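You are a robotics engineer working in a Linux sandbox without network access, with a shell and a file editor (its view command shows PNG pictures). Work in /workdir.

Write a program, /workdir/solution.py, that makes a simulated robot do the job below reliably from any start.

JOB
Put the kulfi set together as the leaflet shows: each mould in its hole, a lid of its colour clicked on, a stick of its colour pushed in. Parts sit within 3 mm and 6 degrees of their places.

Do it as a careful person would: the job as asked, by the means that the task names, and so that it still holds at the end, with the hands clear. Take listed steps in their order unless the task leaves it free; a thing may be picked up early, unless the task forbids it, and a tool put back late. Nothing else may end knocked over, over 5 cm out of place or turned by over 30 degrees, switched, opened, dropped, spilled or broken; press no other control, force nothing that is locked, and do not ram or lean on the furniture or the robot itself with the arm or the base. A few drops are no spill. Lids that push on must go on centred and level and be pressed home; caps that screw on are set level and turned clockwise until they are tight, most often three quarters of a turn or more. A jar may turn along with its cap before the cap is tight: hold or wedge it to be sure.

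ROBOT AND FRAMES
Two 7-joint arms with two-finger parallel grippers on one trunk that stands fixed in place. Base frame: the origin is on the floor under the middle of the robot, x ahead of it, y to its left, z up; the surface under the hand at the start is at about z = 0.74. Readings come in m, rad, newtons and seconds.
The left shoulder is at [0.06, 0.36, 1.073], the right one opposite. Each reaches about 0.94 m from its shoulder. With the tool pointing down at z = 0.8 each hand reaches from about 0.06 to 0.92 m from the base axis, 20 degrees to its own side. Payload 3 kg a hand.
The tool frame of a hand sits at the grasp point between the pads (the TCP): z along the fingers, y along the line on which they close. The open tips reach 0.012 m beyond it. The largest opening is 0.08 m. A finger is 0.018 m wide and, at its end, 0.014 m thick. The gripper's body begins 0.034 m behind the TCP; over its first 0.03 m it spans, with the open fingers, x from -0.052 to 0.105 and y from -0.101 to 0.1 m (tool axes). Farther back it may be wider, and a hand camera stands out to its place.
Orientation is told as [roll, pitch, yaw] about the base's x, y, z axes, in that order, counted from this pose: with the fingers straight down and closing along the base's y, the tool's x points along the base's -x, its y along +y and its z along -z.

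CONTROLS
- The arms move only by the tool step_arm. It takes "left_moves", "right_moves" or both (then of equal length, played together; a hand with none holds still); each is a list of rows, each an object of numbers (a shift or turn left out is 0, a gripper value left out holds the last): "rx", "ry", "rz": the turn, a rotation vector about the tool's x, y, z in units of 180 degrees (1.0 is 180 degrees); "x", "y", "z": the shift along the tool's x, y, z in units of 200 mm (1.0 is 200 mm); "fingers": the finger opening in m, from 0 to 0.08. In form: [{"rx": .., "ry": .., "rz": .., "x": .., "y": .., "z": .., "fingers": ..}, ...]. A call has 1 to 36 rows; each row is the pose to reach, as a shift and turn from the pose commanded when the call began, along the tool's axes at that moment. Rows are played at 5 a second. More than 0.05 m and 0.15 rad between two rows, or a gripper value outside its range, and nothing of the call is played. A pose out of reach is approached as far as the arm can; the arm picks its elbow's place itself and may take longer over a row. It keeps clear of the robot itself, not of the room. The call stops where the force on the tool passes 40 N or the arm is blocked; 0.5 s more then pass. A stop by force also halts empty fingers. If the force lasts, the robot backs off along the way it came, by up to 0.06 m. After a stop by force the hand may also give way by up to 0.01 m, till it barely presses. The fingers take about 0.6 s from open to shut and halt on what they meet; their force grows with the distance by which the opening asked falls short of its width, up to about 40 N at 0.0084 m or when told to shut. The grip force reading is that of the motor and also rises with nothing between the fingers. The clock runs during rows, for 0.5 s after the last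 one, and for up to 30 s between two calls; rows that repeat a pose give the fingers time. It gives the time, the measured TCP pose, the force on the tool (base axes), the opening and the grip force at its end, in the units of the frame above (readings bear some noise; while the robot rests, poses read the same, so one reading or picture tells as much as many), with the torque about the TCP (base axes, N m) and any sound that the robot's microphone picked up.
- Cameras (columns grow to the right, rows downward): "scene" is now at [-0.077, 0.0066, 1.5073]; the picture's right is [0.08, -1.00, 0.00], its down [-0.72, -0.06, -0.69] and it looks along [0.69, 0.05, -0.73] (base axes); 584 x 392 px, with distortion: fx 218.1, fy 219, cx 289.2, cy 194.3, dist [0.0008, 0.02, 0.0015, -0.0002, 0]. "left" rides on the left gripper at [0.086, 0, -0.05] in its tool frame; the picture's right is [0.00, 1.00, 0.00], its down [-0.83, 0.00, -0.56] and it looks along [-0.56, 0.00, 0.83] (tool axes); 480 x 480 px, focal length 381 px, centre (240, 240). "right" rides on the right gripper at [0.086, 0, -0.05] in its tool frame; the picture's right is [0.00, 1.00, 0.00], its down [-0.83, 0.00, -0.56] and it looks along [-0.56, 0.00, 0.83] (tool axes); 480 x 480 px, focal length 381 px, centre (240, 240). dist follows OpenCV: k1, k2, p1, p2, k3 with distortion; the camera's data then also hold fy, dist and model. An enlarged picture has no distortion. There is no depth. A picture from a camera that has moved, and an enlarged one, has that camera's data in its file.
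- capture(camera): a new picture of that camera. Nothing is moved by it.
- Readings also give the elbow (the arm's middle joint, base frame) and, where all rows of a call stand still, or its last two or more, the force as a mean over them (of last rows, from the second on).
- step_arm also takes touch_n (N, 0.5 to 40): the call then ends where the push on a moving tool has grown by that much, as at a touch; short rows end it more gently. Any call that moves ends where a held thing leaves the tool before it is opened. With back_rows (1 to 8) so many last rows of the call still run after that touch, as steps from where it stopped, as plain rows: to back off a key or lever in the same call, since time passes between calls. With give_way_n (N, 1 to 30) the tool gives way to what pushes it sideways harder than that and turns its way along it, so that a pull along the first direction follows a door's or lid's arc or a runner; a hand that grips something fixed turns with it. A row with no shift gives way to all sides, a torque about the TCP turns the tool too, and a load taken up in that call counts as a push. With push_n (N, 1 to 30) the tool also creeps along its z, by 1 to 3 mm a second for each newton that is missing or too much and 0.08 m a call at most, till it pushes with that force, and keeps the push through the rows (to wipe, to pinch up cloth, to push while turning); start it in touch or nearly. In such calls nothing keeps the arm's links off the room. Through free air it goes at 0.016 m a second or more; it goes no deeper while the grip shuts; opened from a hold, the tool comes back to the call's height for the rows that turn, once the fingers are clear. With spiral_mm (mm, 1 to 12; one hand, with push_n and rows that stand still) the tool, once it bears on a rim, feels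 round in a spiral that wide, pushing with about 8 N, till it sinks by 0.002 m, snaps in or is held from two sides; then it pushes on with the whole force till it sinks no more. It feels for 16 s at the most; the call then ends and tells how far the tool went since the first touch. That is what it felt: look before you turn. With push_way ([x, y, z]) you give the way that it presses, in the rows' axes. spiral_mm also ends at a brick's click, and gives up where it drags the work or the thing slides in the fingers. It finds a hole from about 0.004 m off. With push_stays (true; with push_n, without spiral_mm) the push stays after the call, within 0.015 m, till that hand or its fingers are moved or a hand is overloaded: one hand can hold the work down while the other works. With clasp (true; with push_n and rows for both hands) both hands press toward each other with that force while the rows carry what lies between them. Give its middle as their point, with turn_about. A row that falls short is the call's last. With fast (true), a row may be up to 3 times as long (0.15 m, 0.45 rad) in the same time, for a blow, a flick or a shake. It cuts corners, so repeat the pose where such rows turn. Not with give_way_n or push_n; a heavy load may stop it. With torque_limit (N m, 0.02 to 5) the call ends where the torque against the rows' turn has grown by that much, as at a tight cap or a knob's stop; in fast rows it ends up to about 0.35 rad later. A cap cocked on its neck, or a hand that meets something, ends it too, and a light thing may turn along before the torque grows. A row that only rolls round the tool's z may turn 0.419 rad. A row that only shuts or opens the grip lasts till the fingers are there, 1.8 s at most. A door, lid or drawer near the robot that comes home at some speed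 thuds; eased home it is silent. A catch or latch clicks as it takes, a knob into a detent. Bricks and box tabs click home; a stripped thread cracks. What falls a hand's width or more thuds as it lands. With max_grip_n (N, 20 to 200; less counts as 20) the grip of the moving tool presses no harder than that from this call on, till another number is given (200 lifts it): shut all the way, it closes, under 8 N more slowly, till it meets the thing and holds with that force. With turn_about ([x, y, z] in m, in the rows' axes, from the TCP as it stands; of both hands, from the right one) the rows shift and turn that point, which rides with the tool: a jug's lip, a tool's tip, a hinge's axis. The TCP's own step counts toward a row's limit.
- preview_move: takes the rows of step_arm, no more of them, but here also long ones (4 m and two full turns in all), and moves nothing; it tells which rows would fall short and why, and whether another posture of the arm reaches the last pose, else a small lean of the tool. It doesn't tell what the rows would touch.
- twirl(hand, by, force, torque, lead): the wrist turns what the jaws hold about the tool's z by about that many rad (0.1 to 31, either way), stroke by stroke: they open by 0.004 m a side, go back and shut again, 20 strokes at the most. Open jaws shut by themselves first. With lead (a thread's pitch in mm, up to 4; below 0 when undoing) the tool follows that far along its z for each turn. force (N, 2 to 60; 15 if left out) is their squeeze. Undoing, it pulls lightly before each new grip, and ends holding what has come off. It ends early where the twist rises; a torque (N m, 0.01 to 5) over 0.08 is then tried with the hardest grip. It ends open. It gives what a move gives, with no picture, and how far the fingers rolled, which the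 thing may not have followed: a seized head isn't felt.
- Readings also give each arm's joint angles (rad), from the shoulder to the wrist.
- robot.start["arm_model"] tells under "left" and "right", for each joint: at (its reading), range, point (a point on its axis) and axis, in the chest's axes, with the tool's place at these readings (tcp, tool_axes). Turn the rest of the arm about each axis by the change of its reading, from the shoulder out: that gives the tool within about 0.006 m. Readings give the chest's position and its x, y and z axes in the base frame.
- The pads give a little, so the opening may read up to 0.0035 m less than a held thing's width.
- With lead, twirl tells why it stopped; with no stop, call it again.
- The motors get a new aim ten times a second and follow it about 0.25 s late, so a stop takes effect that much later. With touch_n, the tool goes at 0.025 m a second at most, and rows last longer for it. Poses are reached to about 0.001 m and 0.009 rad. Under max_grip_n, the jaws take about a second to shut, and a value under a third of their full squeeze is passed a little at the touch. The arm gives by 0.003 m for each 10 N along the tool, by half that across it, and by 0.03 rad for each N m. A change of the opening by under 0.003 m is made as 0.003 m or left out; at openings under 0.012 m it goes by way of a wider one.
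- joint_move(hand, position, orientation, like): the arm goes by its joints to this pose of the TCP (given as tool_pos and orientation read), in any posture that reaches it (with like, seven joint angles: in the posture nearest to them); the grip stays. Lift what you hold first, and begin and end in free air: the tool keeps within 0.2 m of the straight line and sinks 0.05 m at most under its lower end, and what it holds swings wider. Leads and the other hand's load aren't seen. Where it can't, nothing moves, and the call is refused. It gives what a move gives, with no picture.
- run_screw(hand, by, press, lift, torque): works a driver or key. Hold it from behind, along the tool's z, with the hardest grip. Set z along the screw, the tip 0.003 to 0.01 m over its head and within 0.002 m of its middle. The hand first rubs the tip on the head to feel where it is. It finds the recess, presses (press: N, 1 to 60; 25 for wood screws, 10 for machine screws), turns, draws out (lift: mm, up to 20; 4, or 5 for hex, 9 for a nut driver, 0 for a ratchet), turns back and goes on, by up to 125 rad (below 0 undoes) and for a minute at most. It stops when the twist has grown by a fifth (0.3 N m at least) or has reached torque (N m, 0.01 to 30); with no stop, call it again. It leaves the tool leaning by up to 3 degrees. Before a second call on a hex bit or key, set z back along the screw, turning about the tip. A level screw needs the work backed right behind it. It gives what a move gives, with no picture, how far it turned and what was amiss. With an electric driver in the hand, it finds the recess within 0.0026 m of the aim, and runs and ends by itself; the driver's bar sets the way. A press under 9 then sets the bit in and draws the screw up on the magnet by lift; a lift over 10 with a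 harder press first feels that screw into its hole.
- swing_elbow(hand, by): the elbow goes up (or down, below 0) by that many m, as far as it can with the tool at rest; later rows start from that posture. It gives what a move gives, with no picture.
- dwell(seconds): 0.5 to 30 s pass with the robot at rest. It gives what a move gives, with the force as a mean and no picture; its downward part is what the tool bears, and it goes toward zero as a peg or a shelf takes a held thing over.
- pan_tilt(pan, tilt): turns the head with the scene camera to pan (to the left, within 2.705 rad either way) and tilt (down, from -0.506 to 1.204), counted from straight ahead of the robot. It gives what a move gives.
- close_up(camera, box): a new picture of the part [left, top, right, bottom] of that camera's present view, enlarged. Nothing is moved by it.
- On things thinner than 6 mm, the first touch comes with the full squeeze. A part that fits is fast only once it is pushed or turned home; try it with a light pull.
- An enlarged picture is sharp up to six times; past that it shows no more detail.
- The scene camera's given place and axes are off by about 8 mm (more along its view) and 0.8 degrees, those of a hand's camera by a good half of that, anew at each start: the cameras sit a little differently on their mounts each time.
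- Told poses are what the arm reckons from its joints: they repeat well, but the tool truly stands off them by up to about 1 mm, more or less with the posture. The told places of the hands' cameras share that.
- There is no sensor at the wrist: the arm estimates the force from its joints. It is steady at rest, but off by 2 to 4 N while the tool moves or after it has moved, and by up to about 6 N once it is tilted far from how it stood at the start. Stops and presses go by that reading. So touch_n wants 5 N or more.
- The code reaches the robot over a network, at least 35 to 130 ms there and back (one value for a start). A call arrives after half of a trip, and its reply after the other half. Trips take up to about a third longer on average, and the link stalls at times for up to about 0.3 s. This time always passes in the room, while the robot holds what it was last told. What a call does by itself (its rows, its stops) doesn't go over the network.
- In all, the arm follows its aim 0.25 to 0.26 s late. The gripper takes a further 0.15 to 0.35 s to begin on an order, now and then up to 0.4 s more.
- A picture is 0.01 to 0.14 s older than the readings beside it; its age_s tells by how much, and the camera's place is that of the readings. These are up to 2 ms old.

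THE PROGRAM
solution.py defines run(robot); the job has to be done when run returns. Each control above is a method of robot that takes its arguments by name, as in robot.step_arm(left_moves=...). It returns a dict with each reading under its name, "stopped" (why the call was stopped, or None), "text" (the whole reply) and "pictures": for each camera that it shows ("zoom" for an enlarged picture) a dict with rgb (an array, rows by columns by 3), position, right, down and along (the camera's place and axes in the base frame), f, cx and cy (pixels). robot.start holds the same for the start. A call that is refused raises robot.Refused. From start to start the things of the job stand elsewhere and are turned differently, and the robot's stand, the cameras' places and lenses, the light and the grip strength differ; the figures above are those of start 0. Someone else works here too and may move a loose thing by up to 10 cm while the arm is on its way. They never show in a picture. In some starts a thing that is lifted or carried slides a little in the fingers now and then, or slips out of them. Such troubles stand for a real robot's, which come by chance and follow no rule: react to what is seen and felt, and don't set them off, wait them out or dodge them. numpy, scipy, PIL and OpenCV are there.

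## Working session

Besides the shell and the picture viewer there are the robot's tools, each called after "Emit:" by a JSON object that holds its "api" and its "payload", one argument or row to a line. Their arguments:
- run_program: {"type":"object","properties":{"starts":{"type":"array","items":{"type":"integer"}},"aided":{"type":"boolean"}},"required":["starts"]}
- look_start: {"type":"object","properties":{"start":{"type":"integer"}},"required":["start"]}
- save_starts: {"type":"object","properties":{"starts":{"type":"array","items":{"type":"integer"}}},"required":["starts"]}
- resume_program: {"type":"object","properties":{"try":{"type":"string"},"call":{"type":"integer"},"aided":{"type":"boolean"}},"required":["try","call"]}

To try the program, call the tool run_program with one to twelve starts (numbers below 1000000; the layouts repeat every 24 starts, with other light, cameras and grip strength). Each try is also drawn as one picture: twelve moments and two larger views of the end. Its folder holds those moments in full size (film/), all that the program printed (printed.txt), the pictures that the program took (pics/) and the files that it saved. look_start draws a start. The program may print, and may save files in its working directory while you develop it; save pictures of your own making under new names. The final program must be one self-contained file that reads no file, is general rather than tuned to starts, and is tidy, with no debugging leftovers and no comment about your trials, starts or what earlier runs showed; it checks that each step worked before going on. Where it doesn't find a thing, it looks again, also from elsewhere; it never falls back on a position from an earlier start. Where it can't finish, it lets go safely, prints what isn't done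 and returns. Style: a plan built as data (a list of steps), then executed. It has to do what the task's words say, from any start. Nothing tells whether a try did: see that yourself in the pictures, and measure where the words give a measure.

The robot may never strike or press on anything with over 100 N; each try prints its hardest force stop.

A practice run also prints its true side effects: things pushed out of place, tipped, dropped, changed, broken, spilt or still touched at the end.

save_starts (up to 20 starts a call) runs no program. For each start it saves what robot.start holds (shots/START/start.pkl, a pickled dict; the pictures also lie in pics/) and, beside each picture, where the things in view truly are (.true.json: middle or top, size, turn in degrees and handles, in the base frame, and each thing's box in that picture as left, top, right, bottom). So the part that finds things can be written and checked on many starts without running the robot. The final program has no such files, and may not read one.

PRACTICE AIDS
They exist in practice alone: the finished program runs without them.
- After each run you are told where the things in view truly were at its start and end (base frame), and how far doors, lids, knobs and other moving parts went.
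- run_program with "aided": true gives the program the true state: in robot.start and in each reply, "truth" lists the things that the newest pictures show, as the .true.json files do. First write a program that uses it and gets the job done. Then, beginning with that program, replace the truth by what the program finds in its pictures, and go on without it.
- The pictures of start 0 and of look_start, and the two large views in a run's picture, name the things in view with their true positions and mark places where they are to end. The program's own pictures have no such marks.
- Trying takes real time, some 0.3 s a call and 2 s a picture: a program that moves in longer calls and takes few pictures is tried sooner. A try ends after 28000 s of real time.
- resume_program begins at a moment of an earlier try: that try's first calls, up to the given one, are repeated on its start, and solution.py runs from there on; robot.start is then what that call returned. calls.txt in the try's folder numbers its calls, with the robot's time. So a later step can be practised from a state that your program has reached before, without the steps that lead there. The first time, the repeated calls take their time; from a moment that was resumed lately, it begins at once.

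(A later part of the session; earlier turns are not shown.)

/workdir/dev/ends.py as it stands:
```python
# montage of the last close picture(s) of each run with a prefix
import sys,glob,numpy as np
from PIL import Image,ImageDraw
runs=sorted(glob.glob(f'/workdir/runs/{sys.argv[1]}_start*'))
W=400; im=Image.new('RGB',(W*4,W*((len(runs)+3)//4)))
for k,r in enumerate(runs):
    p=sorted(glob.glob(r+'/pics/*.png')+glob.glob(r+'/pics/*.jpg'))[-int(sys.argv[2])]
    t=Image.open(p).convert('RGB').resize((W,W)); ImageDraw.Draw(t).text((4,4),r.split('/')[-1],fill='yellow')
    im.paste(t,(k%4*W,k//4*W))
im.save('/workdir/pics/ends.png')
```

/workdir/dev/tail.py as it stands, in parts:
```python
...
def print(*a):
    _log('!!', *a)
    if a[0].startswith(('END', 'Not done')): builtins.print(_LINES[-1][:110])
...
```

View /workdir/pics/ends.png

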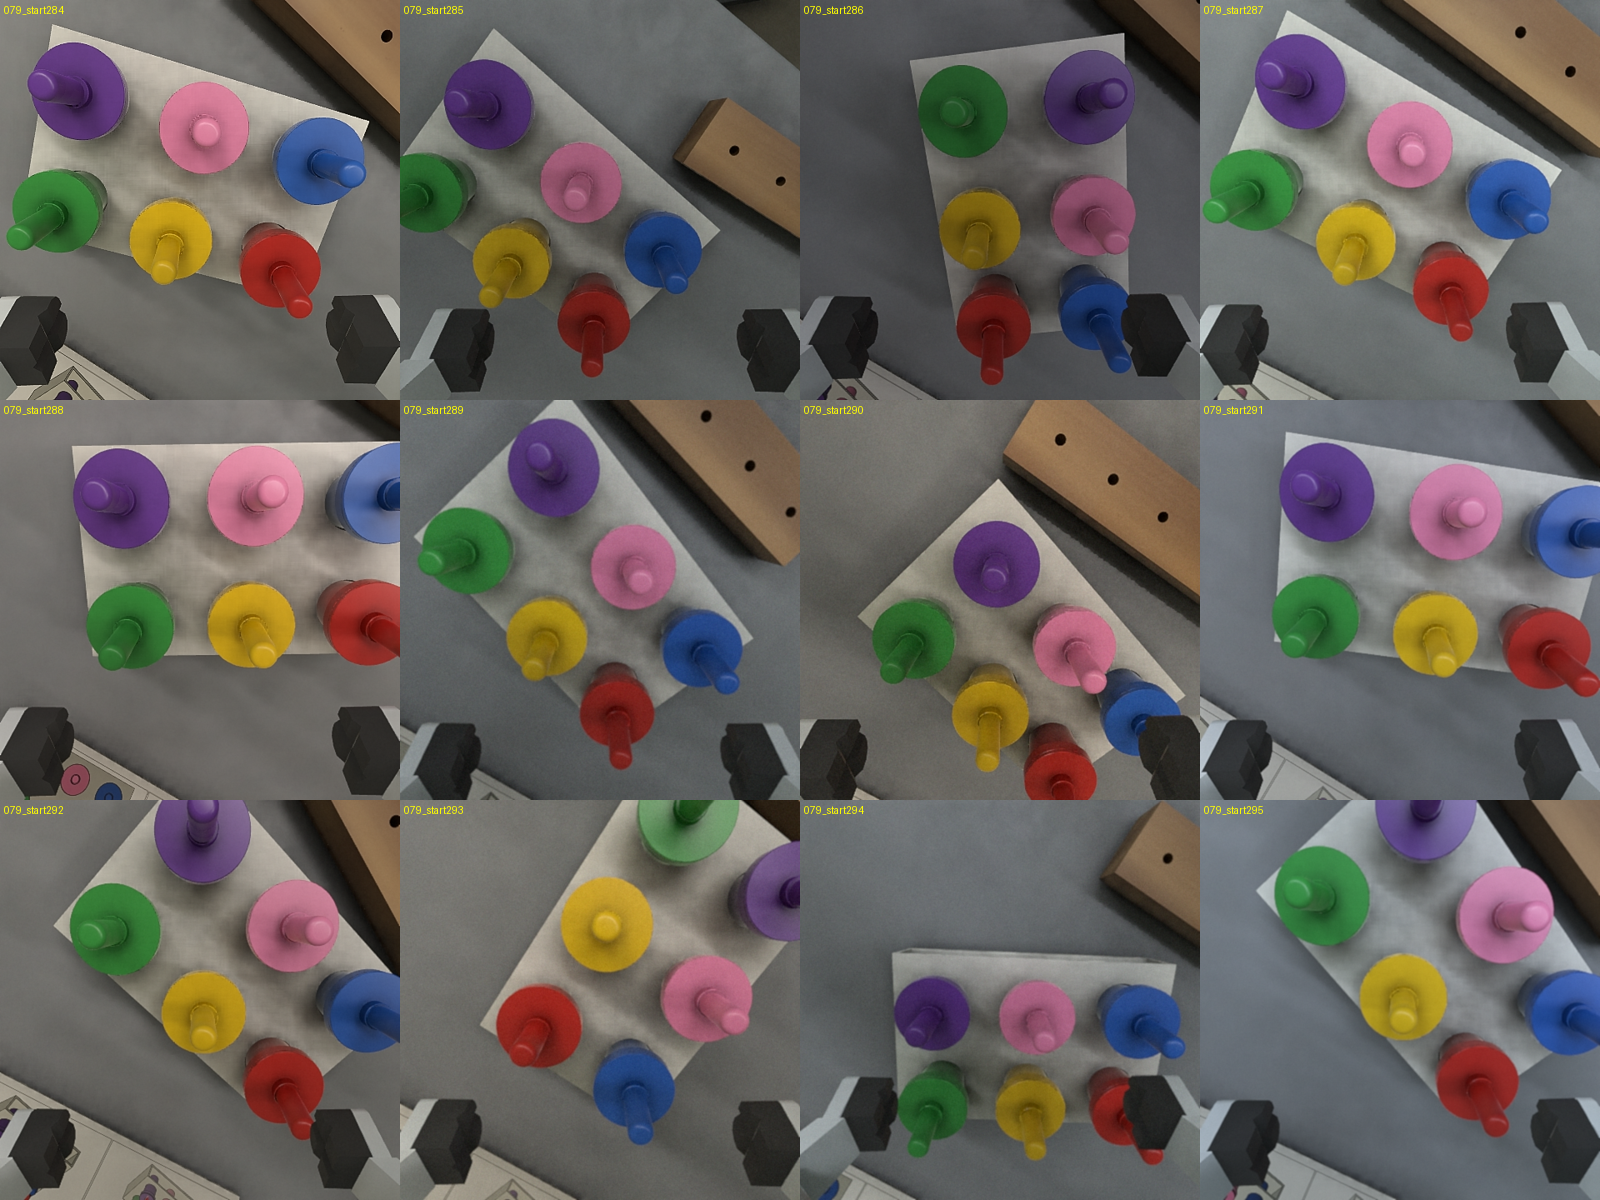

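Emit:
{"api": "run_program", "payload": {
  "starts": [296,297,298,299,300,301,302,303,304,305,306,307],
  "aided": false
}}

```text
start 296: the program ran to its end; ended at 769 s after 434 calls; force stops 0; side effects: none; picture: runs/080_start296/film.png
truly, at the start (base frame, m): kulfi stand middle [0.778, 0.086, 0.765], turned 54.0 degrees; red mould middle [0.772, 0.362, 0.78], turned -24.0 degrees; red stick middle [0.501, 0.101, 0.791], turned -91.0 degrees; yellow mould middle [0.515, 0.434, 0.78], turned 86.0 degrees; yellow stick middle [0.502, 0.236, 0.791], turned -91.0 degrees; green mould middle [0.67, 0.511, 0.78], turned 70.0 degrees; green stick middle [0.5, 0.056, 0.791], turned -91.0 degrees; blue mould middle [0.579, 0.069, 0.78], turned -36.0 degrees; blue stick middle [0.501, 0.146, 0.791], turned -91.0 degrees; pink mould middle [0.779, 0.279, 0.78], turned -140.0 degrees; pink stick middle [0.5, 0.011, 0.791], turned -91.0 degrees; purple mould middle [0.635, 0.281, 0.78], turned -83.0 degrees; purple stick middle [0.502, 0.191, 0.791], turned -91.0 degrees; red lid middle [0.639, -0.183, 0.749], turned -93.0 degrees; yellow lid middle [0.849, -0.1, 0.749], turned 51.0 degrees; green lid middle [0.764, -0.244, 0.749], turned -145.0 degrees
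truly, at the end (base frame, m): kulfi stand middle [0.689, 0.056, 0.765], turned 94.0 degrees; red mould middle [0.719, 0.129, 0.788], turned -45.0 degrees; red stick middle [0.719, 0.13, 0.826], turned -70.0 degrees; yellow mould middle [0.723, 0.058, 0.788], turned 58.0 degrees; yellow stick middle [0.723, 0.058, 0.826], turned -100.0 degrees; green mould middle [0.729, -0.011, 0.788], turned 31.0 degrees; green stick middle [0.73, -0.01, 0.826], turned -80.0 degrees; blue mould middle [0.649, 0.124, 0.788], turned -65.0 degrees; blue stick middle [0.65, 0.124, 0.826], turned -92.0 degrees; pink mould middle [0.654, 0.053, 0.788], turned -141.0 degrees; pink stick middle [0.654, 0.052, 0.826], turned -80.0 degrees; purple mould middle [0.659, -0.016, 0.788], turned -82.0 degrees; purple stick middle [0.66, -0.017, 0.826], turned -101.0 degrees; red lid middle [0.719, 0.129, 0.829], turned -95.0 degrees; yellow lid middle [0.723, 0.058, 0.829], turned 104.0 degrees; green lid middle [0.729, -0.011, 0.829], turned -146.0 degrees
The kulfi set is put together.

start 297: the program ran to its end; ended at 738 s after 435 calls; force stops 0; side effects: none; picture: runs/080_start297/film.png
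truly, at the start (base frame, m): kulfi stand middle [0.69, 0.075, 0.765], turned 91.0 degrees; red mould middle [0.689, 0.261, 0.78], turned 158.0 degrees; red stick middle [0.507, 0.067, 0.791], turned -89.0 degrees; yellow mould middle [0.527, 0.28, 0.78], turned -5.0 degrees; yellow stick middle [0.505, 0.202, 0.791], turned -89.0 degrees; green mould middle [0.837, 0.458, 0.78], turned 169.0 degrees; green stick middle [0.508, 0.022, 0.791], turned -89.0 degrees; blue mould middle [0.622, 0.425, 0.78], turned 15.0 degrees; blue stick middle [0.506, 0.112, 0.791], turned -89.0 degrees; pink mould middle [0.787, 0.261, 0.78], turned -52.0 degrees; pink stick middle [0.509, -0.023, 0.791], turned -89.0 degrees; purple mould middle [0.483, 0.49, 0.78], turned 20.0 degrees; purple stick middle [0.505, 0.157, 0.791], turned -89.0 degrees; red lid middle [0.798, -0.292, 0.749], turned 72.0 degrees; yellow lid middle [0.612, -0.131, 0.749], turned 73.0 degrees; green lid middle [0.776, -0.094, 0.749], turned 147.0 degrees
truly, at the end (base frame, m): kulfi stand middle [0.645, 0.044, 0.765], turned 91.0 degrees; red mould middle [0.679, 0.115, 0.788], turned 135.0 degrees; red stick middle [0.679, 0.115, 0.826], turned -79.0 degrees; yellow mould middle [0.68, 0.045, 0.788], turned -27.0 degrees; yellow stick middle [0.68, 0.045, 0.826], turned -99.0 degrees; green mould middle [0.681, -0.025, 0.788], turned 110.0 degrees; green stick middle [0.682, -0.025, 0.826], turned -89.0 degrees; blue mould middle [0.609, 0.114, 0.788], turned 4.0 degrees; blue stick middle [0.609, 0.114, 0.826], turned -90.0 degrees; pink mould middle [0.61, 0.044, 0.788], turned -52.0 degrees; pink stick middle [0.61, 0.043, 0.826], turned -98.0 degrees; purple mould middle [0.611, -0.026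, 0.788], turned -1.0 degrees; purple stick middle [0.612, -0.026, 0.826], turned -100.0 degrees; red lid middle [0.679, 0.115, 0.829], turned 69.0 degrees; yellow lid middle [0.68, 0.045, 0.829], turned 32.0 degrees; green lid middle [0.681, -0.025, 0.829], turned -174.0 degrees
The kulfi set is put together.

start 298: the program ran to its end; ended at 788 s after 446 calls; force stops 0; side effects: none; picture: runs/080_start298/film.png
truly, at the start (base frame, m): kulfi stand middle [0.726, 0.085, 0.765], turned -11.0 degrees; red mould middle [0.628, 0.444, 0.78], turned 178.0 degrees; red stick middle [0.499, 0.083, 0.791], turned -93.0 degrees; yellow mould middle [0.589, 0.364, 0.78], turned 114.0 degrees; yellow stick middle [0.507, 0.218, 0.791], turned -93.0 degrees; green mould middle [0.773, 0.23, 0.78], turned -126.0 degrees; green stick middle [0.497, 0.038, 0.791], turned -93.0 degrees; blue mould middle [0.68, 0.281, 0.78], turned -150.0 degrees; blue stick middle [0.502, 0.128, 0.791], turned -93.0 degrees; pink mould middle [0.773, 0.339, 0.78], turned -173.0 degrees; pink stick middle [0.494, -0.007, 0.791], turned -93.0 degrees; purple mould middle [0.497, 0.369, 0.78], turned 74.0 degrees; purple stick middle [0.505, 0.173, 0.791], turned -93.0 degrees; red lid middle [0.704, -0.144, 0.749], turned -1.0 degrees; yellow lid middle [0.554, -0.314, 0.749], turned 135.0 degrees; green lid middle [0.617, -0.136, 0.749], turned -128.0 degrees
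truly, at the end (base frame, m): kulfi stand middle [0.667, 0.055, 0.765], turned -51.0 degrees; red mould middle [0.649, 0.131, 0.788], turned 148.0 degrees; red stick middle [0.65, 0.131, 0.826], turned -83.0 degrees; yellow mould middle [0.694, 0.076, 0.788], turned 83.0 degrees; yellow stick middle [0.695, 0.076, 0.826], turned -104.0 degrees; green mould middle [0.738, 0.023, 0.788], turned -140.0 degrees; green stick middle [0.739, 0.024, 0.826], turned -84.0 degrees; blue mould middle [0.596, 0.087, 0.788], turned 171.0 degrees; blue stick middle [0.596, 0.087, 0.826], turned -93.0 degrees; pink mould middle [0.64, 0.033, 0.788], turned 146.0 degrees; pink stick middle [0.64, 0.033, 0.826], turned -83.0 degrees; purple mould middle [0.684, -0.022, 0.788], turned 25.0 degrees; purple stick middle [0.684, -0.022, 0.826], turned -104.0 degrees; red lid middle [0.649, 0.131, 0.829], turned 28.0 degrees; yellow lid middle [0.694, 0.076, 0.829], turned 173.0 degrees; green lid middle [0.738, 0.023, 0.829], turned -133.0 degrees
The kulfi set is put together.

start 299: the program ran to its end; ended at 1000 s after 570 calls; force stops 0; side effects: none; picture: runs/080_start299/film.png
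truly, at the start (base frame, m): kulfi stand middle [0.803, -0.051, 0.765], turned 24.0 degrees; red mould middle [0.636, 0.276, 0.78], turned -92.0 degrees; red stick middle [0.605, 0.049, 0.791], turned -87.0 degrees; yellow mould middle [0.72, 0.212, 0.78], turned -124.0 degrees; yellow stick middle [0.598, 0.184, 0.791], turned -87.0 degrees; green mould middle [0.912, 0.355, 0.78], turned 117.0 degrees; green stick middle [0.608, 0.004, 0.791], turned -87.0 degrees; blue mould middle [0.717, 0.314, 0.78], turned -88.0 degrees; blue stick middle [0.603, 0.094, 0.791], turned -87.0 degrees; pink mould middle [0.688, 0.128, 0.78], turned -130.0 degrees; pink stick middle [0.61, -0.041, 0.791], turned -87.0 degrees; purple mould middle [0.807, 0.22, 0.78], turned 32.0 degrees; purple stick middle [0.601, 0.139, 0.791], turned -87.0 degrees; red lid middle [0.606, -0.397, 0.749], turned 50.0 degrees; yellow lid middle [0.692, -0.375, 0.749], turned 50.0 degrees; green lid middle [0.899, 0.103, 0.749], turned 79.0 degrees
truly, at the end (base frame, m): kulfi stand middle [0.727, -0.019, 0.765], turned 94.0 degrees; red mould middle [0.757, 0.053, 0.788], turned -120.0 degrees; red stick middle [0.758, 0.054, 0.826], turned -97.0 degrees; yellow mould middle [0.762, -0.017, 0.788], turned -132.0 degrees; yellow stick middle [0.763, -0.017, 0.826], turned -106.0 degrees; green mould middle [0.767, -0.087, 0.788], turned 68.0 degrees; green stick middle [0.767, -0.087, 0.826], turned -98.0 degrees; blue mould middle [0.688, 0.048, 0.788], turned -95.0 degrees; blue stick middle [0.688, 0.048, 0.826], turned -87.0 degrees; pink mould middle [0.692, -0.022, 0.788], turned -159.0 degrees; pink stick middle [0.693, -0.022, 0.826], turned -87.0 degrees; purple mould middle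 [0.697, -0.091, 0.788], turned 62.0 degrees; purple stick middle [0.698, -0.09, 0.826], turned -106.0 degrees; red lid middle [0.757, 0.053, 0.829], turned 62.0 degrees; yellow lid middle [0.762, -0.017, 0.829], turned 62.0 degrees; green lid middle [0.767, -0.087, 0.829], turned 114.0 degrees
draw the stand into reach: the green lid had to be pushed
fit the green lid: the green lid slipped out of the fingers
The kulfi set is put together.

start 300: the program ran to its end; ended at 1038 s after 562 calls; force stops 0; side effects: none; picture: runs/080_start300/film.png
truly, at the start (base frame, m): kulfi stand middle [0.784, 0.089, 0.765], turned -78.0 degrees; red mould middle [0.794, 0.295, 0.78], turned 37.0 degrees; red stick middle [0.508, 0.142, 0.791], turned -83.0 degrees; yellow mould middle [0.52, 0.356, 0.78], turned 19.0 degrees; yellow stick middle [0.492, 0.276, 0.791], turned -83.0 degrees; green mould middle [0.684, 0.356, 0.78], turned 111.0 degrees; green stick middle [0.514, 0.097, 0.791], turned -83.0 degrees; blue mould middle [0.656, 0.457, 0.78], turned -139.0 degrees; blue stick middle [0.503, 0.187, 0.791], turned -83.0 degrees; pink mould middle [0.628, 0.238, 0.78], turned 13.0 degrees; pink stick middle [0.52, 0.053, 0.791], turned -83.0 degrees; purple mould middle [0.766, 0.492, 0.78], turned 66.0 degrees; purple stick middle [0.497, 0.231, 0.791], turned -83.0 degrees; red lid middle [0.639, -0.153, 0.749], turned -111.0 degrees; yellow lid middle [0.551, -0.284, 0.749], turned 6.0 degrees; green lid middle [0.548, -0.15, 0.749], turned 151.0 degrees
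truly, at the end (base frame, m): kulfi stand middle [0.673, 0.04, 0.765], turned -67.0 degrees; red mould middle [0.677, 0.118, 0.788], turned 72.0 degrees; red stick middle [0.678, 0.117, 0.826], turned -33.0 degrees; yellow mould middle [0.706, 0.053, 0.788], turned 39.0 degrees; yellow stick middle [0.706, 0.054, 0.826], turned -103.0 degrees; green mould middle [0.733, -0.011, 0.788], turned 128.0 degrees; green stick middle [0.733, -0.012, 0.826], turned -83.0 degrees; blue mould middle [0.614, 0.091, 0.788], turned 156.0 degrees; blue stick middle [0.615, 0.091, 0.826], turned -83.0 degrees; pink mould middle [0.641, 0.027, 0.788], turned 46.0 degrees; pink stick middle [0.642, 0.026, 0.826], turned -74.0 degrees; purple mould middle [0.668, -0.038, 0.788], turned -5.0 degrees; purple stick middle [0.669, -0.038, 0.826], turned -103.0 degrees; red lid middle [0.677, 0.118, 0.829], turned -96.0 degrees; yellow lid middle [0.706, 0.053, 0.829], turned 26.0 degrees; green lid middle [0.733, -0.011, 0.829], turned 145.0 degrees
draw the stand into reach: the blue lid had to be pushed
draw the stand into reach: the white stand is not where it was
The kulfi set is put together.

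start 301: the program ran to its end; ended at 797 s after 449 calls; force stops 0; side effects: none; picture: runs/080_start301/film.png
truly, at the start (base frame, m): kulfi stand middle [0.778, 0.214, 0.765], turned 73.0 degrees; red mould middle [0.685, 0.027, 0.78], turned 102.0 degrees; red stick middle [0.525, -0.02, 0.791], turned -96.0 degrees; yellow mould middle [0.633, -0.085, 0.78], turned -124.0 degrees; yellow stick middle [0.539, 0.114, 0.791], turned -96.0 degrees; green mould middle [0.523, 0.469, 0.78], turned 119.0 degrees; green stick middle [0.521, -0.065, 0.791], turned -96.0 degrees; blue mould middle [0.592, 0.395, 0.78], turned -5.0 degrees; blue stick middle [0.53, 0.025, 0.791], turned -96.0 degrees; pink mould middle [0.593, 0.301, 0.78], turned 49.0 degrees; pink stick middle [0.516, -0.109, 0.791], turned -96.0 degrees; purple mould middle [0.749, 0.41, 0.78], turned -74.0 degrees; purple stick middle [0.534, 0.07, 0.791], turned -96.0 degrees; red lid middle [0.677, -0.387, 0.749], turned -154.0 degrees; yellow lid middle [0.895, -0.19, 0.749], turned -133.0 degrees; green lid middle [0.757, -0.206, 0.749], turned -17.0 degrees
truly, at the end (base frame, m): kulfi stand middle [0.66, 0.064, 0.765], turned 92.0 degrees; red mould middle [0.692, 0.135, 0.788], turned 71.0 degrees; red stick middle [0.693, 0.135, 0.826], turned -75.0 degrees; yellow mould middle [0.695, 0.065, 0.788], turned -135.0 degrees; yellow stick middle [0.695, 0.064, 0.826], turned -97.0 degrees; green mould middle [0.699, -0.005, 0.788], turned 79.0 degrees; green stick middle [0.699, -0.005, 0.826], turned -76.0 degrees; blue mould middle [0.623, 0.133, 0.788], turned -7.0 degrees; blue stick middle [0.623, 0.133, 0.826], turned -45.0 degrees; pink mould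 middle [0.626, 0.062, 0.788], turned 55.0 degrees; pink stick middle [0.626, 0.062, 0.826], turned -76.0 degrees; purple mould middle [0.628, -0.007, 0.788], turned -85.0 degrees; purple stick middle [0.628, -0.007, 0.826], turned -95.0 degrees; red lid middle [0.692, 0.135, 0.829], turned -144.0 degrees; yellow lid middle [0.695, 0.065, 0.829], turned 167.0 degrees; green lid middle [0.699, -0.005, 0.829], turned -27.0 degrees
The kulfi set is put together.

start 302: the program ran to its end; ended at 934 s after 558 calls; force stops 0; side effects: none; picture: runs/080_start302/film.png
truly, at the start (base frame, m): kulfi stand middle [0.705, 0.05, 0.765], turned -90.0 degrees; red mould middle [0.82, 0.167, 0.78], turned -20.0 degrees; red stick middle [0.526, 0.024, 0.791], turned -92.0 degrees; yellow mould middle [0.787, 0.324, 0.78], turned -120.0 degrees; yellow stick middle [0.532, 0.159, 0.791], turned -92.0 degrees; green mould middle [0.671, 0.203, 0.78], turned -22.0 degrees; green stick middle [0.525, -0.021, 0.791], turned -92.0 degrees; blue mould middle [0.529, 0.414, 0.78], turned 73.0 degrees; blue stick middle [0.528, 0.069, 0.791], turned -92.0 degrees; pink mould middle [0.559, 0.281, 0.78], turned 23.0 degrees; pink stick middle [0.523, -0.066, 0.791], turned -92.0 degrees; purple mould middle [0.636, 0.378, 0.78], turned 140.0 degrees; purple stick middle [0.53, 0.114, 0.791], turned -92.0 degrees; red lid middle [0.529, -0.389, 0.749], turned 129.0 degrees; yellow lid middle [0.483, -0.181, 0.749], turned 93.0 degrees; green lid middle [0.636, -0.295, 0.749], turned -84.0 degrees
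truly, at the end (base frame, m): kulfi stand middle [0.676, 0.021, 0.765], turned -80.0 degrees; red mould middle [0.698, 0.096, 0.788], turned -39.0 degrees; red stick middle [0.699, 0.096, 0.826], turned -81.0 degrees; yellow mould middle [0.71, 0.027, 0.788], turned -88.0 degrees; yellow stick middle [0.71, 0.026, 0.826], turned -93.0 degrees; green mould middle [0.723, -0.042, 0.788], turned -92.0 degrees; green stick middle [0.724, -0.042, 0.826], turned -92.0 degrees; blue mould middle [0.629, 0.084, 0.788], turned 71.0 degrees; blue stick middle [0.629, 0.083, 0.826], turned -82.0 degrees; pink mould middle [0.641, 0.015, 0.788], turned 35.0 degrees; pink stick middle [0.641, 0.014, 0.826], turned -81.0 degrees; purple mould middle [0.653, -0.055, 0.788], turned 142.0 degrees; purple stick middle [0.653, -0.055, 0.826], turned -103.0 degrees; red lid middle [0.698, 0.096, 0.829], turned 149.0 degrees; yellow lid middle [0.71, 0.027, 0.829], turned 76.0 degrees; green lid middle [0.723, -0.042, 0.829], turned -75.0 degrees
fit the yellow mould: the yellow mould is not where it was
fit the blue lid: the blue lid slipped out of the fingers
The kulfi set is put together.

start 303: the program ran to its end; ended at 747 s after 428 calls; force stops 0; side effects: none; picture: runs/080_start303/film.png
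truly, at the start (base frame, m): kulfi stand middle [0.761, 0.035, 0.765], turned 175.0 degrees; red mould middle [0.664, 0.288, 0.78], turned 179.0 degrees; red stick middle [0.553, 0.121, 0.791], turned -83.0 degrees; yellow mould middle [0.667, 0.488, 0.78], turned -114.0 degrees; yellow stick middle [0.538, 0.255, 0.791], turned -83.0 degrees; green mould middle [0.87, 0.513, 0.78], turned -95.0 degrees; green stick middle [0.558, 0.076, 0.791], turned -83.0 degrees; blue mould middle [0.751, 0.574, 0.78], turned -180.0 degrees; blue stick middle [0.548, 0.166, 0.791], turned -83.0 degrees; pink mould middle [0.735, 0.303, 0.78], turned -156.0 degrees; pink stick middle [0.564, 0.032, 0.791], turned -83.0 degrees; purple mould middle [0.862, 0.273, 0.78], turned -49.0 degrees; purple stick middle [0.543, 0.21, 0.791], turned -83.0 degrees; red lid middle [0.803, -0.393, 0.749], turned -128.0 degrees; yellow lid middle [0.628, -0.146, 0.749], turned 98.0 degrees; green lid middle [0.838, -0.252, 0.749], turned 27.0 degrees
truly, at the end (base frame, m): kulfi stand middle [0.687, 0.019, 0.765], turned 85.0 degrees; red mould middle [0.727, 0.085, 0.788], turned 151.0 degrees; red stick middle [0.727, 0.085, 0.826], turned -83.0 degrees; yellow mould middle [0.722, 0.016, 0.788], turned -154.0 degrees; yellow stick middle [0.723, 0.015, 0.826], turned -94.0 degrees; green mould middle [0.716, -0.053, 0.788], turned 175.0 degrees; green stick middle [0.716, -0.054, 0.826], turned -103.0 degrees; blue mould middle [0.657, 0.091, 0.788], turned 148.0 degrees; blue stick middle [0.657, 0.091, 0.826], turned -83.0 degrees; pink mould middle [0.652, 0.022, 0.788], turned -166.0 degrees; pink stick middle [0.653, 0.021, 0.826], turned -74.0 degrees; purple mould middle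 [0.646, -0.048, 0.788], turned -61.0 degrees; purple stick middle [0.646, -0.048, 0.826], turned -103.0 degrees; red lid middle [0.727, 0.085, 0.829], turned -116.0 degrees; yellow lid middle [0.722, 0.016, 0.829], turned 79.0 degrees; green lid middle [0.716, -0.053, 0.829], turned 57.0 degrees
The kulfi set is put together.

start 304: the program ran to its end; ended at 830 s after 476 calls; force stops 0; side effects: none; picture: runs/080_start304/film.png
truly, at the start (base frame, m): kulfi stand middle [0.805, 0.171, 0.765], turned -14.0 degrees; red mould middle [0.518, 0.199, 0.78], turned 55.0 degrees; red stick middle [0.602, 0.075, 0.791], turned -90.0 degrees; yellow mould middle [0.753, 0.448, 0.78], turned 176.0 degrees; yellow stick middle [0.601, 0.21, 0.791], turned -90.0 degrees; green mould middle [0.831, 0.359, 0.78], turned -44.0 degrees; green stick middle [0.602, 0.03, 0.791], turned -90.0 degrees; blue mould middle [0.623, 0.41, 0.78], turned 25.0 degrees; blue stick middle [0.602, 0.12, 0.791], turned -90.0 degrees; pink mould middle [0.938, 0.469, 0.78], turned 137.0 degrees; pink stick middle [0.602, -0.015, 0.791], turned -90.0 degrees; purple mould middle [0.727, 0.625, 0.78], turned -72.0 degrees; purple stick middle [0.601, 0.165, 0.791], turned -90.0 degrees; red lid middle [0.872, -0.263, 0.749], turned 156.0 degrees; yellow lid middle [0.639, -0.215, 0.749], turned 164.0 degrees; green lid middle [0.743, -0.02, 0.749], turned 50.0 degrees
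truly, at the end (base frame, m): kulfi stand middle [0.732, 0.021, 0.765], turned -83.0 degrees; red mould middle [0.759, 0.094, 0.788], turned 35.0 degrees; red stick middle [0.759, 0.094, 0.826], turned -90.0 degrees; yellow mould middle [0.767, 0.024, 0.788], turned 146.0 degrees; yellow stick middle [0.767, 0.024, 0.826], turned -99.0 degrees; green mould middle [0.774, -0.045, 0.788], turned -55.0 degrees; green stick middle [0.775, -0.045, 0.826], turned -120.0 degrees; blue mould middle [0.689, 0.086, 0.788], turned 26.0 degrees; blue stick middle [0.689, 0.085, 0.826], turned -90.0 degrees; pink mould middle [0.698, 0.017, 0.788], turned 98.0 degrees; pink stick middle [0.698, 0.016, 0.826], turned -79.0 degrees; purple mould middle [0.705, -0.052, 0.788], turned -91.0 degrees; purple stick middle [0.705, -0.052, 0.826], turned -109.0 degrees; red lid middle [0.759, 0.094, 0.829], turned -174.0 degrees; yellow lid middle [0.767, 0.024, 0.829], turned 154.0 degrees; green lid middle [0.774, -0.045, 0.829], turned 36.0 degrees
The kulfi set is put together.

start 305: the program ran to its end; ended at 826 s after 478 calls; force stops 0; side effects: none; picture: runs/080_start305/film.png
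truly, at the start (base frame, m): kulfi stand middle [0.773, 0.044, 0.765], turned -117.0 degrees; red mould middle [0.717, 0.45, 0.78], turned -32.0 degrees; red stick middle [0.488, -0.055, 0.791], turned -88.0 degrees; yellow mould middle [0.563, 0.299, 0.78], turned -24.0 degrees; yellow stick middle [0.483, 0.08, 0.791], turned -88.0 degrees; green mould middle [0.585, 0.092, 0.78], turned -16.0 degrees; green stick middle [0.49, -0.1, 0.791], turned -88.0 degrees; blue mould middle [0.644, 0.262, 0.78], turned -120.0 degrees; blue stick middle [0.487, -0.01, 0.791], turned -88.0 degrees; pink mould middle [0.815, 0.356, 0.78], turned 159.0 degrees; pink stick middle [0.491, -0.145, 0.791], turned -88.0 degrees; purple mould middle [0.686, 0.347, 0.78], turned 81.0 degrees; purple stick middle [0.485, 0.035, 0.791], turned -88.0 degrees; red lid middle [0.522, -0.348, 0.749], turned -169.0 degrees; yellow lid middle [0.831, -0.395, 0.749], turned -81.0 degrees; green lid middle [0.579, -0.045, 0.749], turned -108.0 degrees
truly, at the end (base frame, m): kulfi stand middle [0.698, 0.0, 0.765], turned -97.0 degrees; red mould middle [0.742, 0.066, 0.788], turned -65.0 degrees; red stick middle [0.743, 0.066, 0.826], turned -67.0 degrees; yellow mould middle [0.733, -0.004, 0.788], turned -47.0 degrees; yellow stick middle [0.732, -0.003, 0.826], turned -77.0 degrees; green mould middle [0.723, -0.073, 0.788], turned -15.0 degrees; green stick middle [0.723, -0.072, 0.826], turned -98.0 degrees; blue mould middle [0.673, 0.074, 0.788], turned -133.0 degrees; blue stick middle [0.673, 0.074, 0.826], turned -67.0 degrees; pink mould middle [0.663, 0.004, 0.788], turned 154.0 degrees; pink stick middle [0.664, 0.003, 0.826], turned -76.0 degrees; purple mould middle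 [0.654, -0.065, 0.788], turned 79.0 degrees; purple stick middle [0.655, -0.065, 0.826], turned -108.0 degrees; red lid middle [0.742, 0.066, 0.829], turned 177.0 degrees; yellow lid middle [0.733, -0.004, 0.829], turned -83.0 degrees; green lid middle [0.723, -0.073, 0.829], turned 24.0 degrees
The kulfi set is put together.

start 306: the program ran to its end; ended at 834 s after 479 calls; force stops 0; side effects: none; picture: runs/080_start306/film.png
truly, at the start (base frame, m): kulfi stand middle [0.721, 0.14, 0.765], turned -95.0 degrees; red mould middle [0.591, 0.409, 0.78], turned 84.0 degrees; red stick middle [0.539, 0.07, 0.791], turned -89.0 degrees; yellow mould middle [0.791, 0.31, 0.78], turned -120.0 degrees; yellow stick middle [0.536, 0.205, 0.791], turned -89.0 degrees; green mould middle [0.709, 0.369, 0.78], turned -24.0 degrees; green stick middle [0.54, 0.025, 0.791], turned -89.0 degrees; blue mould middle [0.785, 0.458, 0.78], turned 29.0 degrees; blue stick middle [0.538, 0.115, 0.791], turned -89.0 degrees; pink mould middle [0.658, 0.499, 0.78], turned -173.0 degrees; pink stick middle [0.541, -0.02, 0.791], turned -89.0 degrees; purple mould middle [0.564, 0.287, 0.78], turned -136.0 degrees; purple stick middle [0.537, 0.16, 0.791], turned -89.0 degrees; red lid middle [0.636, -0.113, 0.749], turned 14.0 degrees; yellow lid middle [0.554, -0.119, 0.749], turned 89.0 degrees; green lid middle [0.777, -0.059, 0.749], turned -24.0 degrees
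truly, at the end (base frame, m): kulfi stand middle [0.663, 0.05, 0.765], turned -85.0 degrees; red mould middle [0.692, 0.122, 0.788], turned 4.0 degrees; red stick middle [0.692, 0.122, 0.826], turned -78.0 degrees; yellow mould middle [0.697, 0.053, 0.788], turned -142.0 degrees; yellow stick middle [0.697, 0.052, 0.826], turned -99.0 degrees; green mould middle [0.703, -0.017, 0.788], turned -66.0 degrees; green stick middle [0.703, -0.017, 0.826], turned -89.0 degrees; blue mould middle [0.622, 0.117, 0.788], turned 16.0 degrees; blue stick middle [0.623, 0.117, 0.826], turned -89.0 degrees; pink mould middle [0.628, 0.046, 0.788], turned 125.0 degrees; pink stick middle [0.628, 0.046, 0.826], turned -47.0 degrees; purple mould middle [0.633, -0.024, 0.788], turned -94.0 degrees; purple stick middle [0.633, -0.024, 0.826], turned -99.0 degrees; red lid middle [0.692, 0.122, 0.829], turned -25.0 degrees; yellow lid middle [0.697, 0.053, 0.829], turned 78.0 degrees; green lid middle [0.703, -0.017, 0.829], turned 15.0 degrees
fit the red mould: the red mould is not where it was
The kulfi set is put together.

start 307: the program ran to its end; ended at 728 s after 427 calls; force stops 0; side effects: none; picture: runs/080_start307/film.png
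truly, at the start (base frame, m): kulfi stand middle [0.727, 0.094, 0.765], turned -115.0 degrees; red mould middle [0.49, 0.263, 0.78], turned -127.0 degrees; red stick middle [0.515, 0.029, 0.791], turned -94.0 degrees; yellow mould middle [0.645, 0.314, 0.78], turned -116.0 degrees; yellow stick middle [0.525, 0.164, 0.791], turned -94.0 degrees; green mould middle [0.575, 0.388, 0.78], turned 124.0 degrees; green stick middle [0.512, -0.015, 0.791], turned -94.0 degrees; blue mould middle [0.722, 0.401, 0.78], turned -58.0 degrees; blue stick middle [0.519, 0.074, 0.791], turned -94.0 degrees; pink mould middle [0.569, 0.305, 0.78], turned 30.0 degrees; pink stick middle [0.508, -0.06, 0.791], turned -94.0 degrees; purple mould middle [0.794, 0.356, 0.78], turned 67.0 degrees; purple stick middle [0.522, 0.119, 0.791], turned -94.0 degrees; red lid middle [0.629, -0.238, 0.749], turned -69.0 degrees; yellow lid middle [0.849, -0.415, 0.749], turned 116.0 degrees; green lid middle [0.711, -0.386, 0.749], turned 36.0 degrees
truly, at the end (base frame, m): kulfi stand middle [0.653, 0.034, 0.765], turned -105.0 degrees; red mould middle [0.705, 0.092, 0.788], turned -137.0 degrees; red stick middle [0.706, 0.092, 0.826], turned -83.0 degrees; yellow mould middle [0.687, 0.025, 0.788], turned -136.0 degrees; yellow stick middle [0.687, 0.024, 0.826], turned -97.0 degrees; green mould middle [0.668, -0.042, 0.788], turned 84.0 degrees; green stick middle [0.668, -0.042, 0.826], turned -105.0 degrees; blue mould middle [0.637, 0.11, 0.788], turned -85.0 degrees; blue stick middle [0.638, 0.11, 0.826], turned -94.0 degrees; pink mould middle [0.62, 0.043, 0.788], turned 11.0 degrees; pink stick middle [0.62, 0.044, 0.826], turned -93.0 degrees; purple mould middle [0.6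, -0.024, 0.788], turned 46.0 degrees; purple stick middle [0.6, -0.024, 0.826], turned -105.0 degrees; red lid middle [0.705, 0.092, 0.829], turned -96.0 degrees; yellow lid middle [0.687, 0.025, 0.829], turned 137.0 degrees; green lid middle [0.668, -0.042, 0.829], turned 25.0 degrees
The kulfi set is put together.
```

```bash
cd /workdir && python dev/ends.py 080 3 && cmp solution.py dev/solution_v17.py && cmp solution.py runs/080_start307/solution.py && echo "final file = tested file"; grep -n "open(\|pickle\|truth\|start 2\|import " solution.py; grep -c "print(" solution.py
```

```text
final file = tested file
8:import contextlib
9:import itertools
10:from dataclasses import dataclass, field, replace
12:import cv2
13:import numpy as np
14:from scipy.spatial.transform import Rotation
2
```

View /workdir/pics/ends.png

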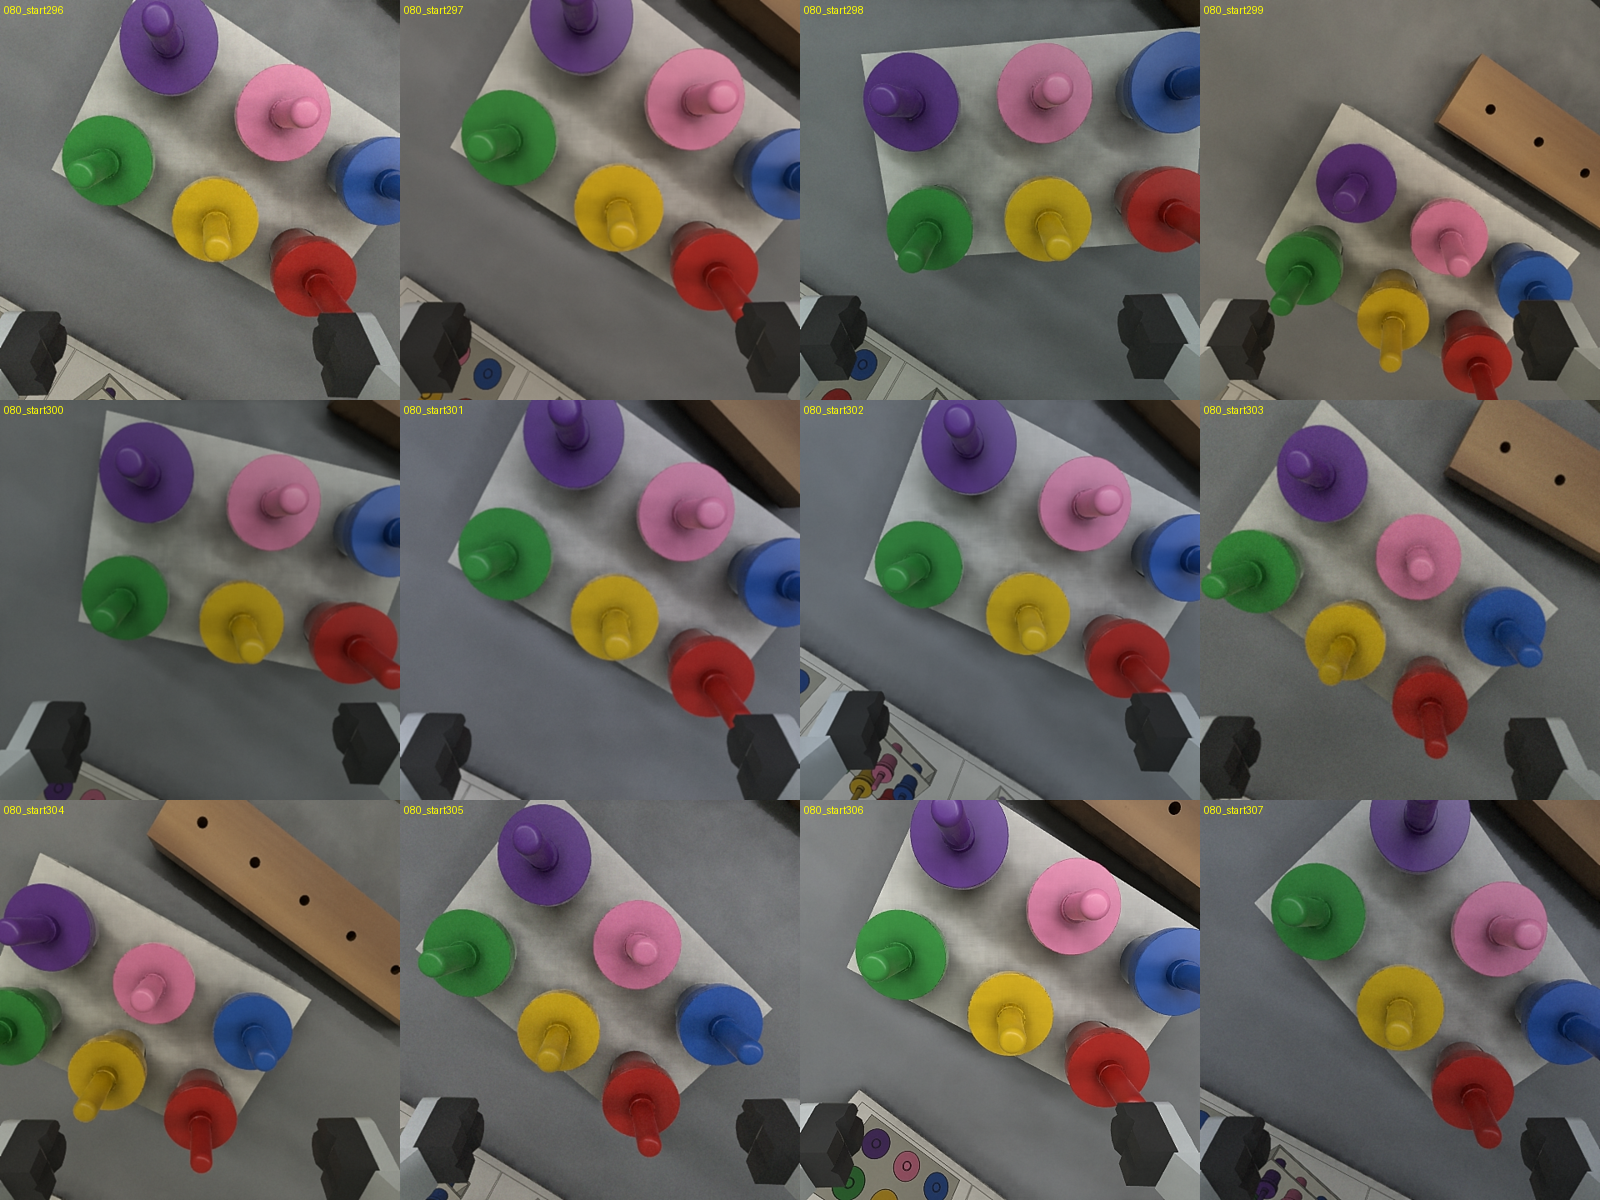

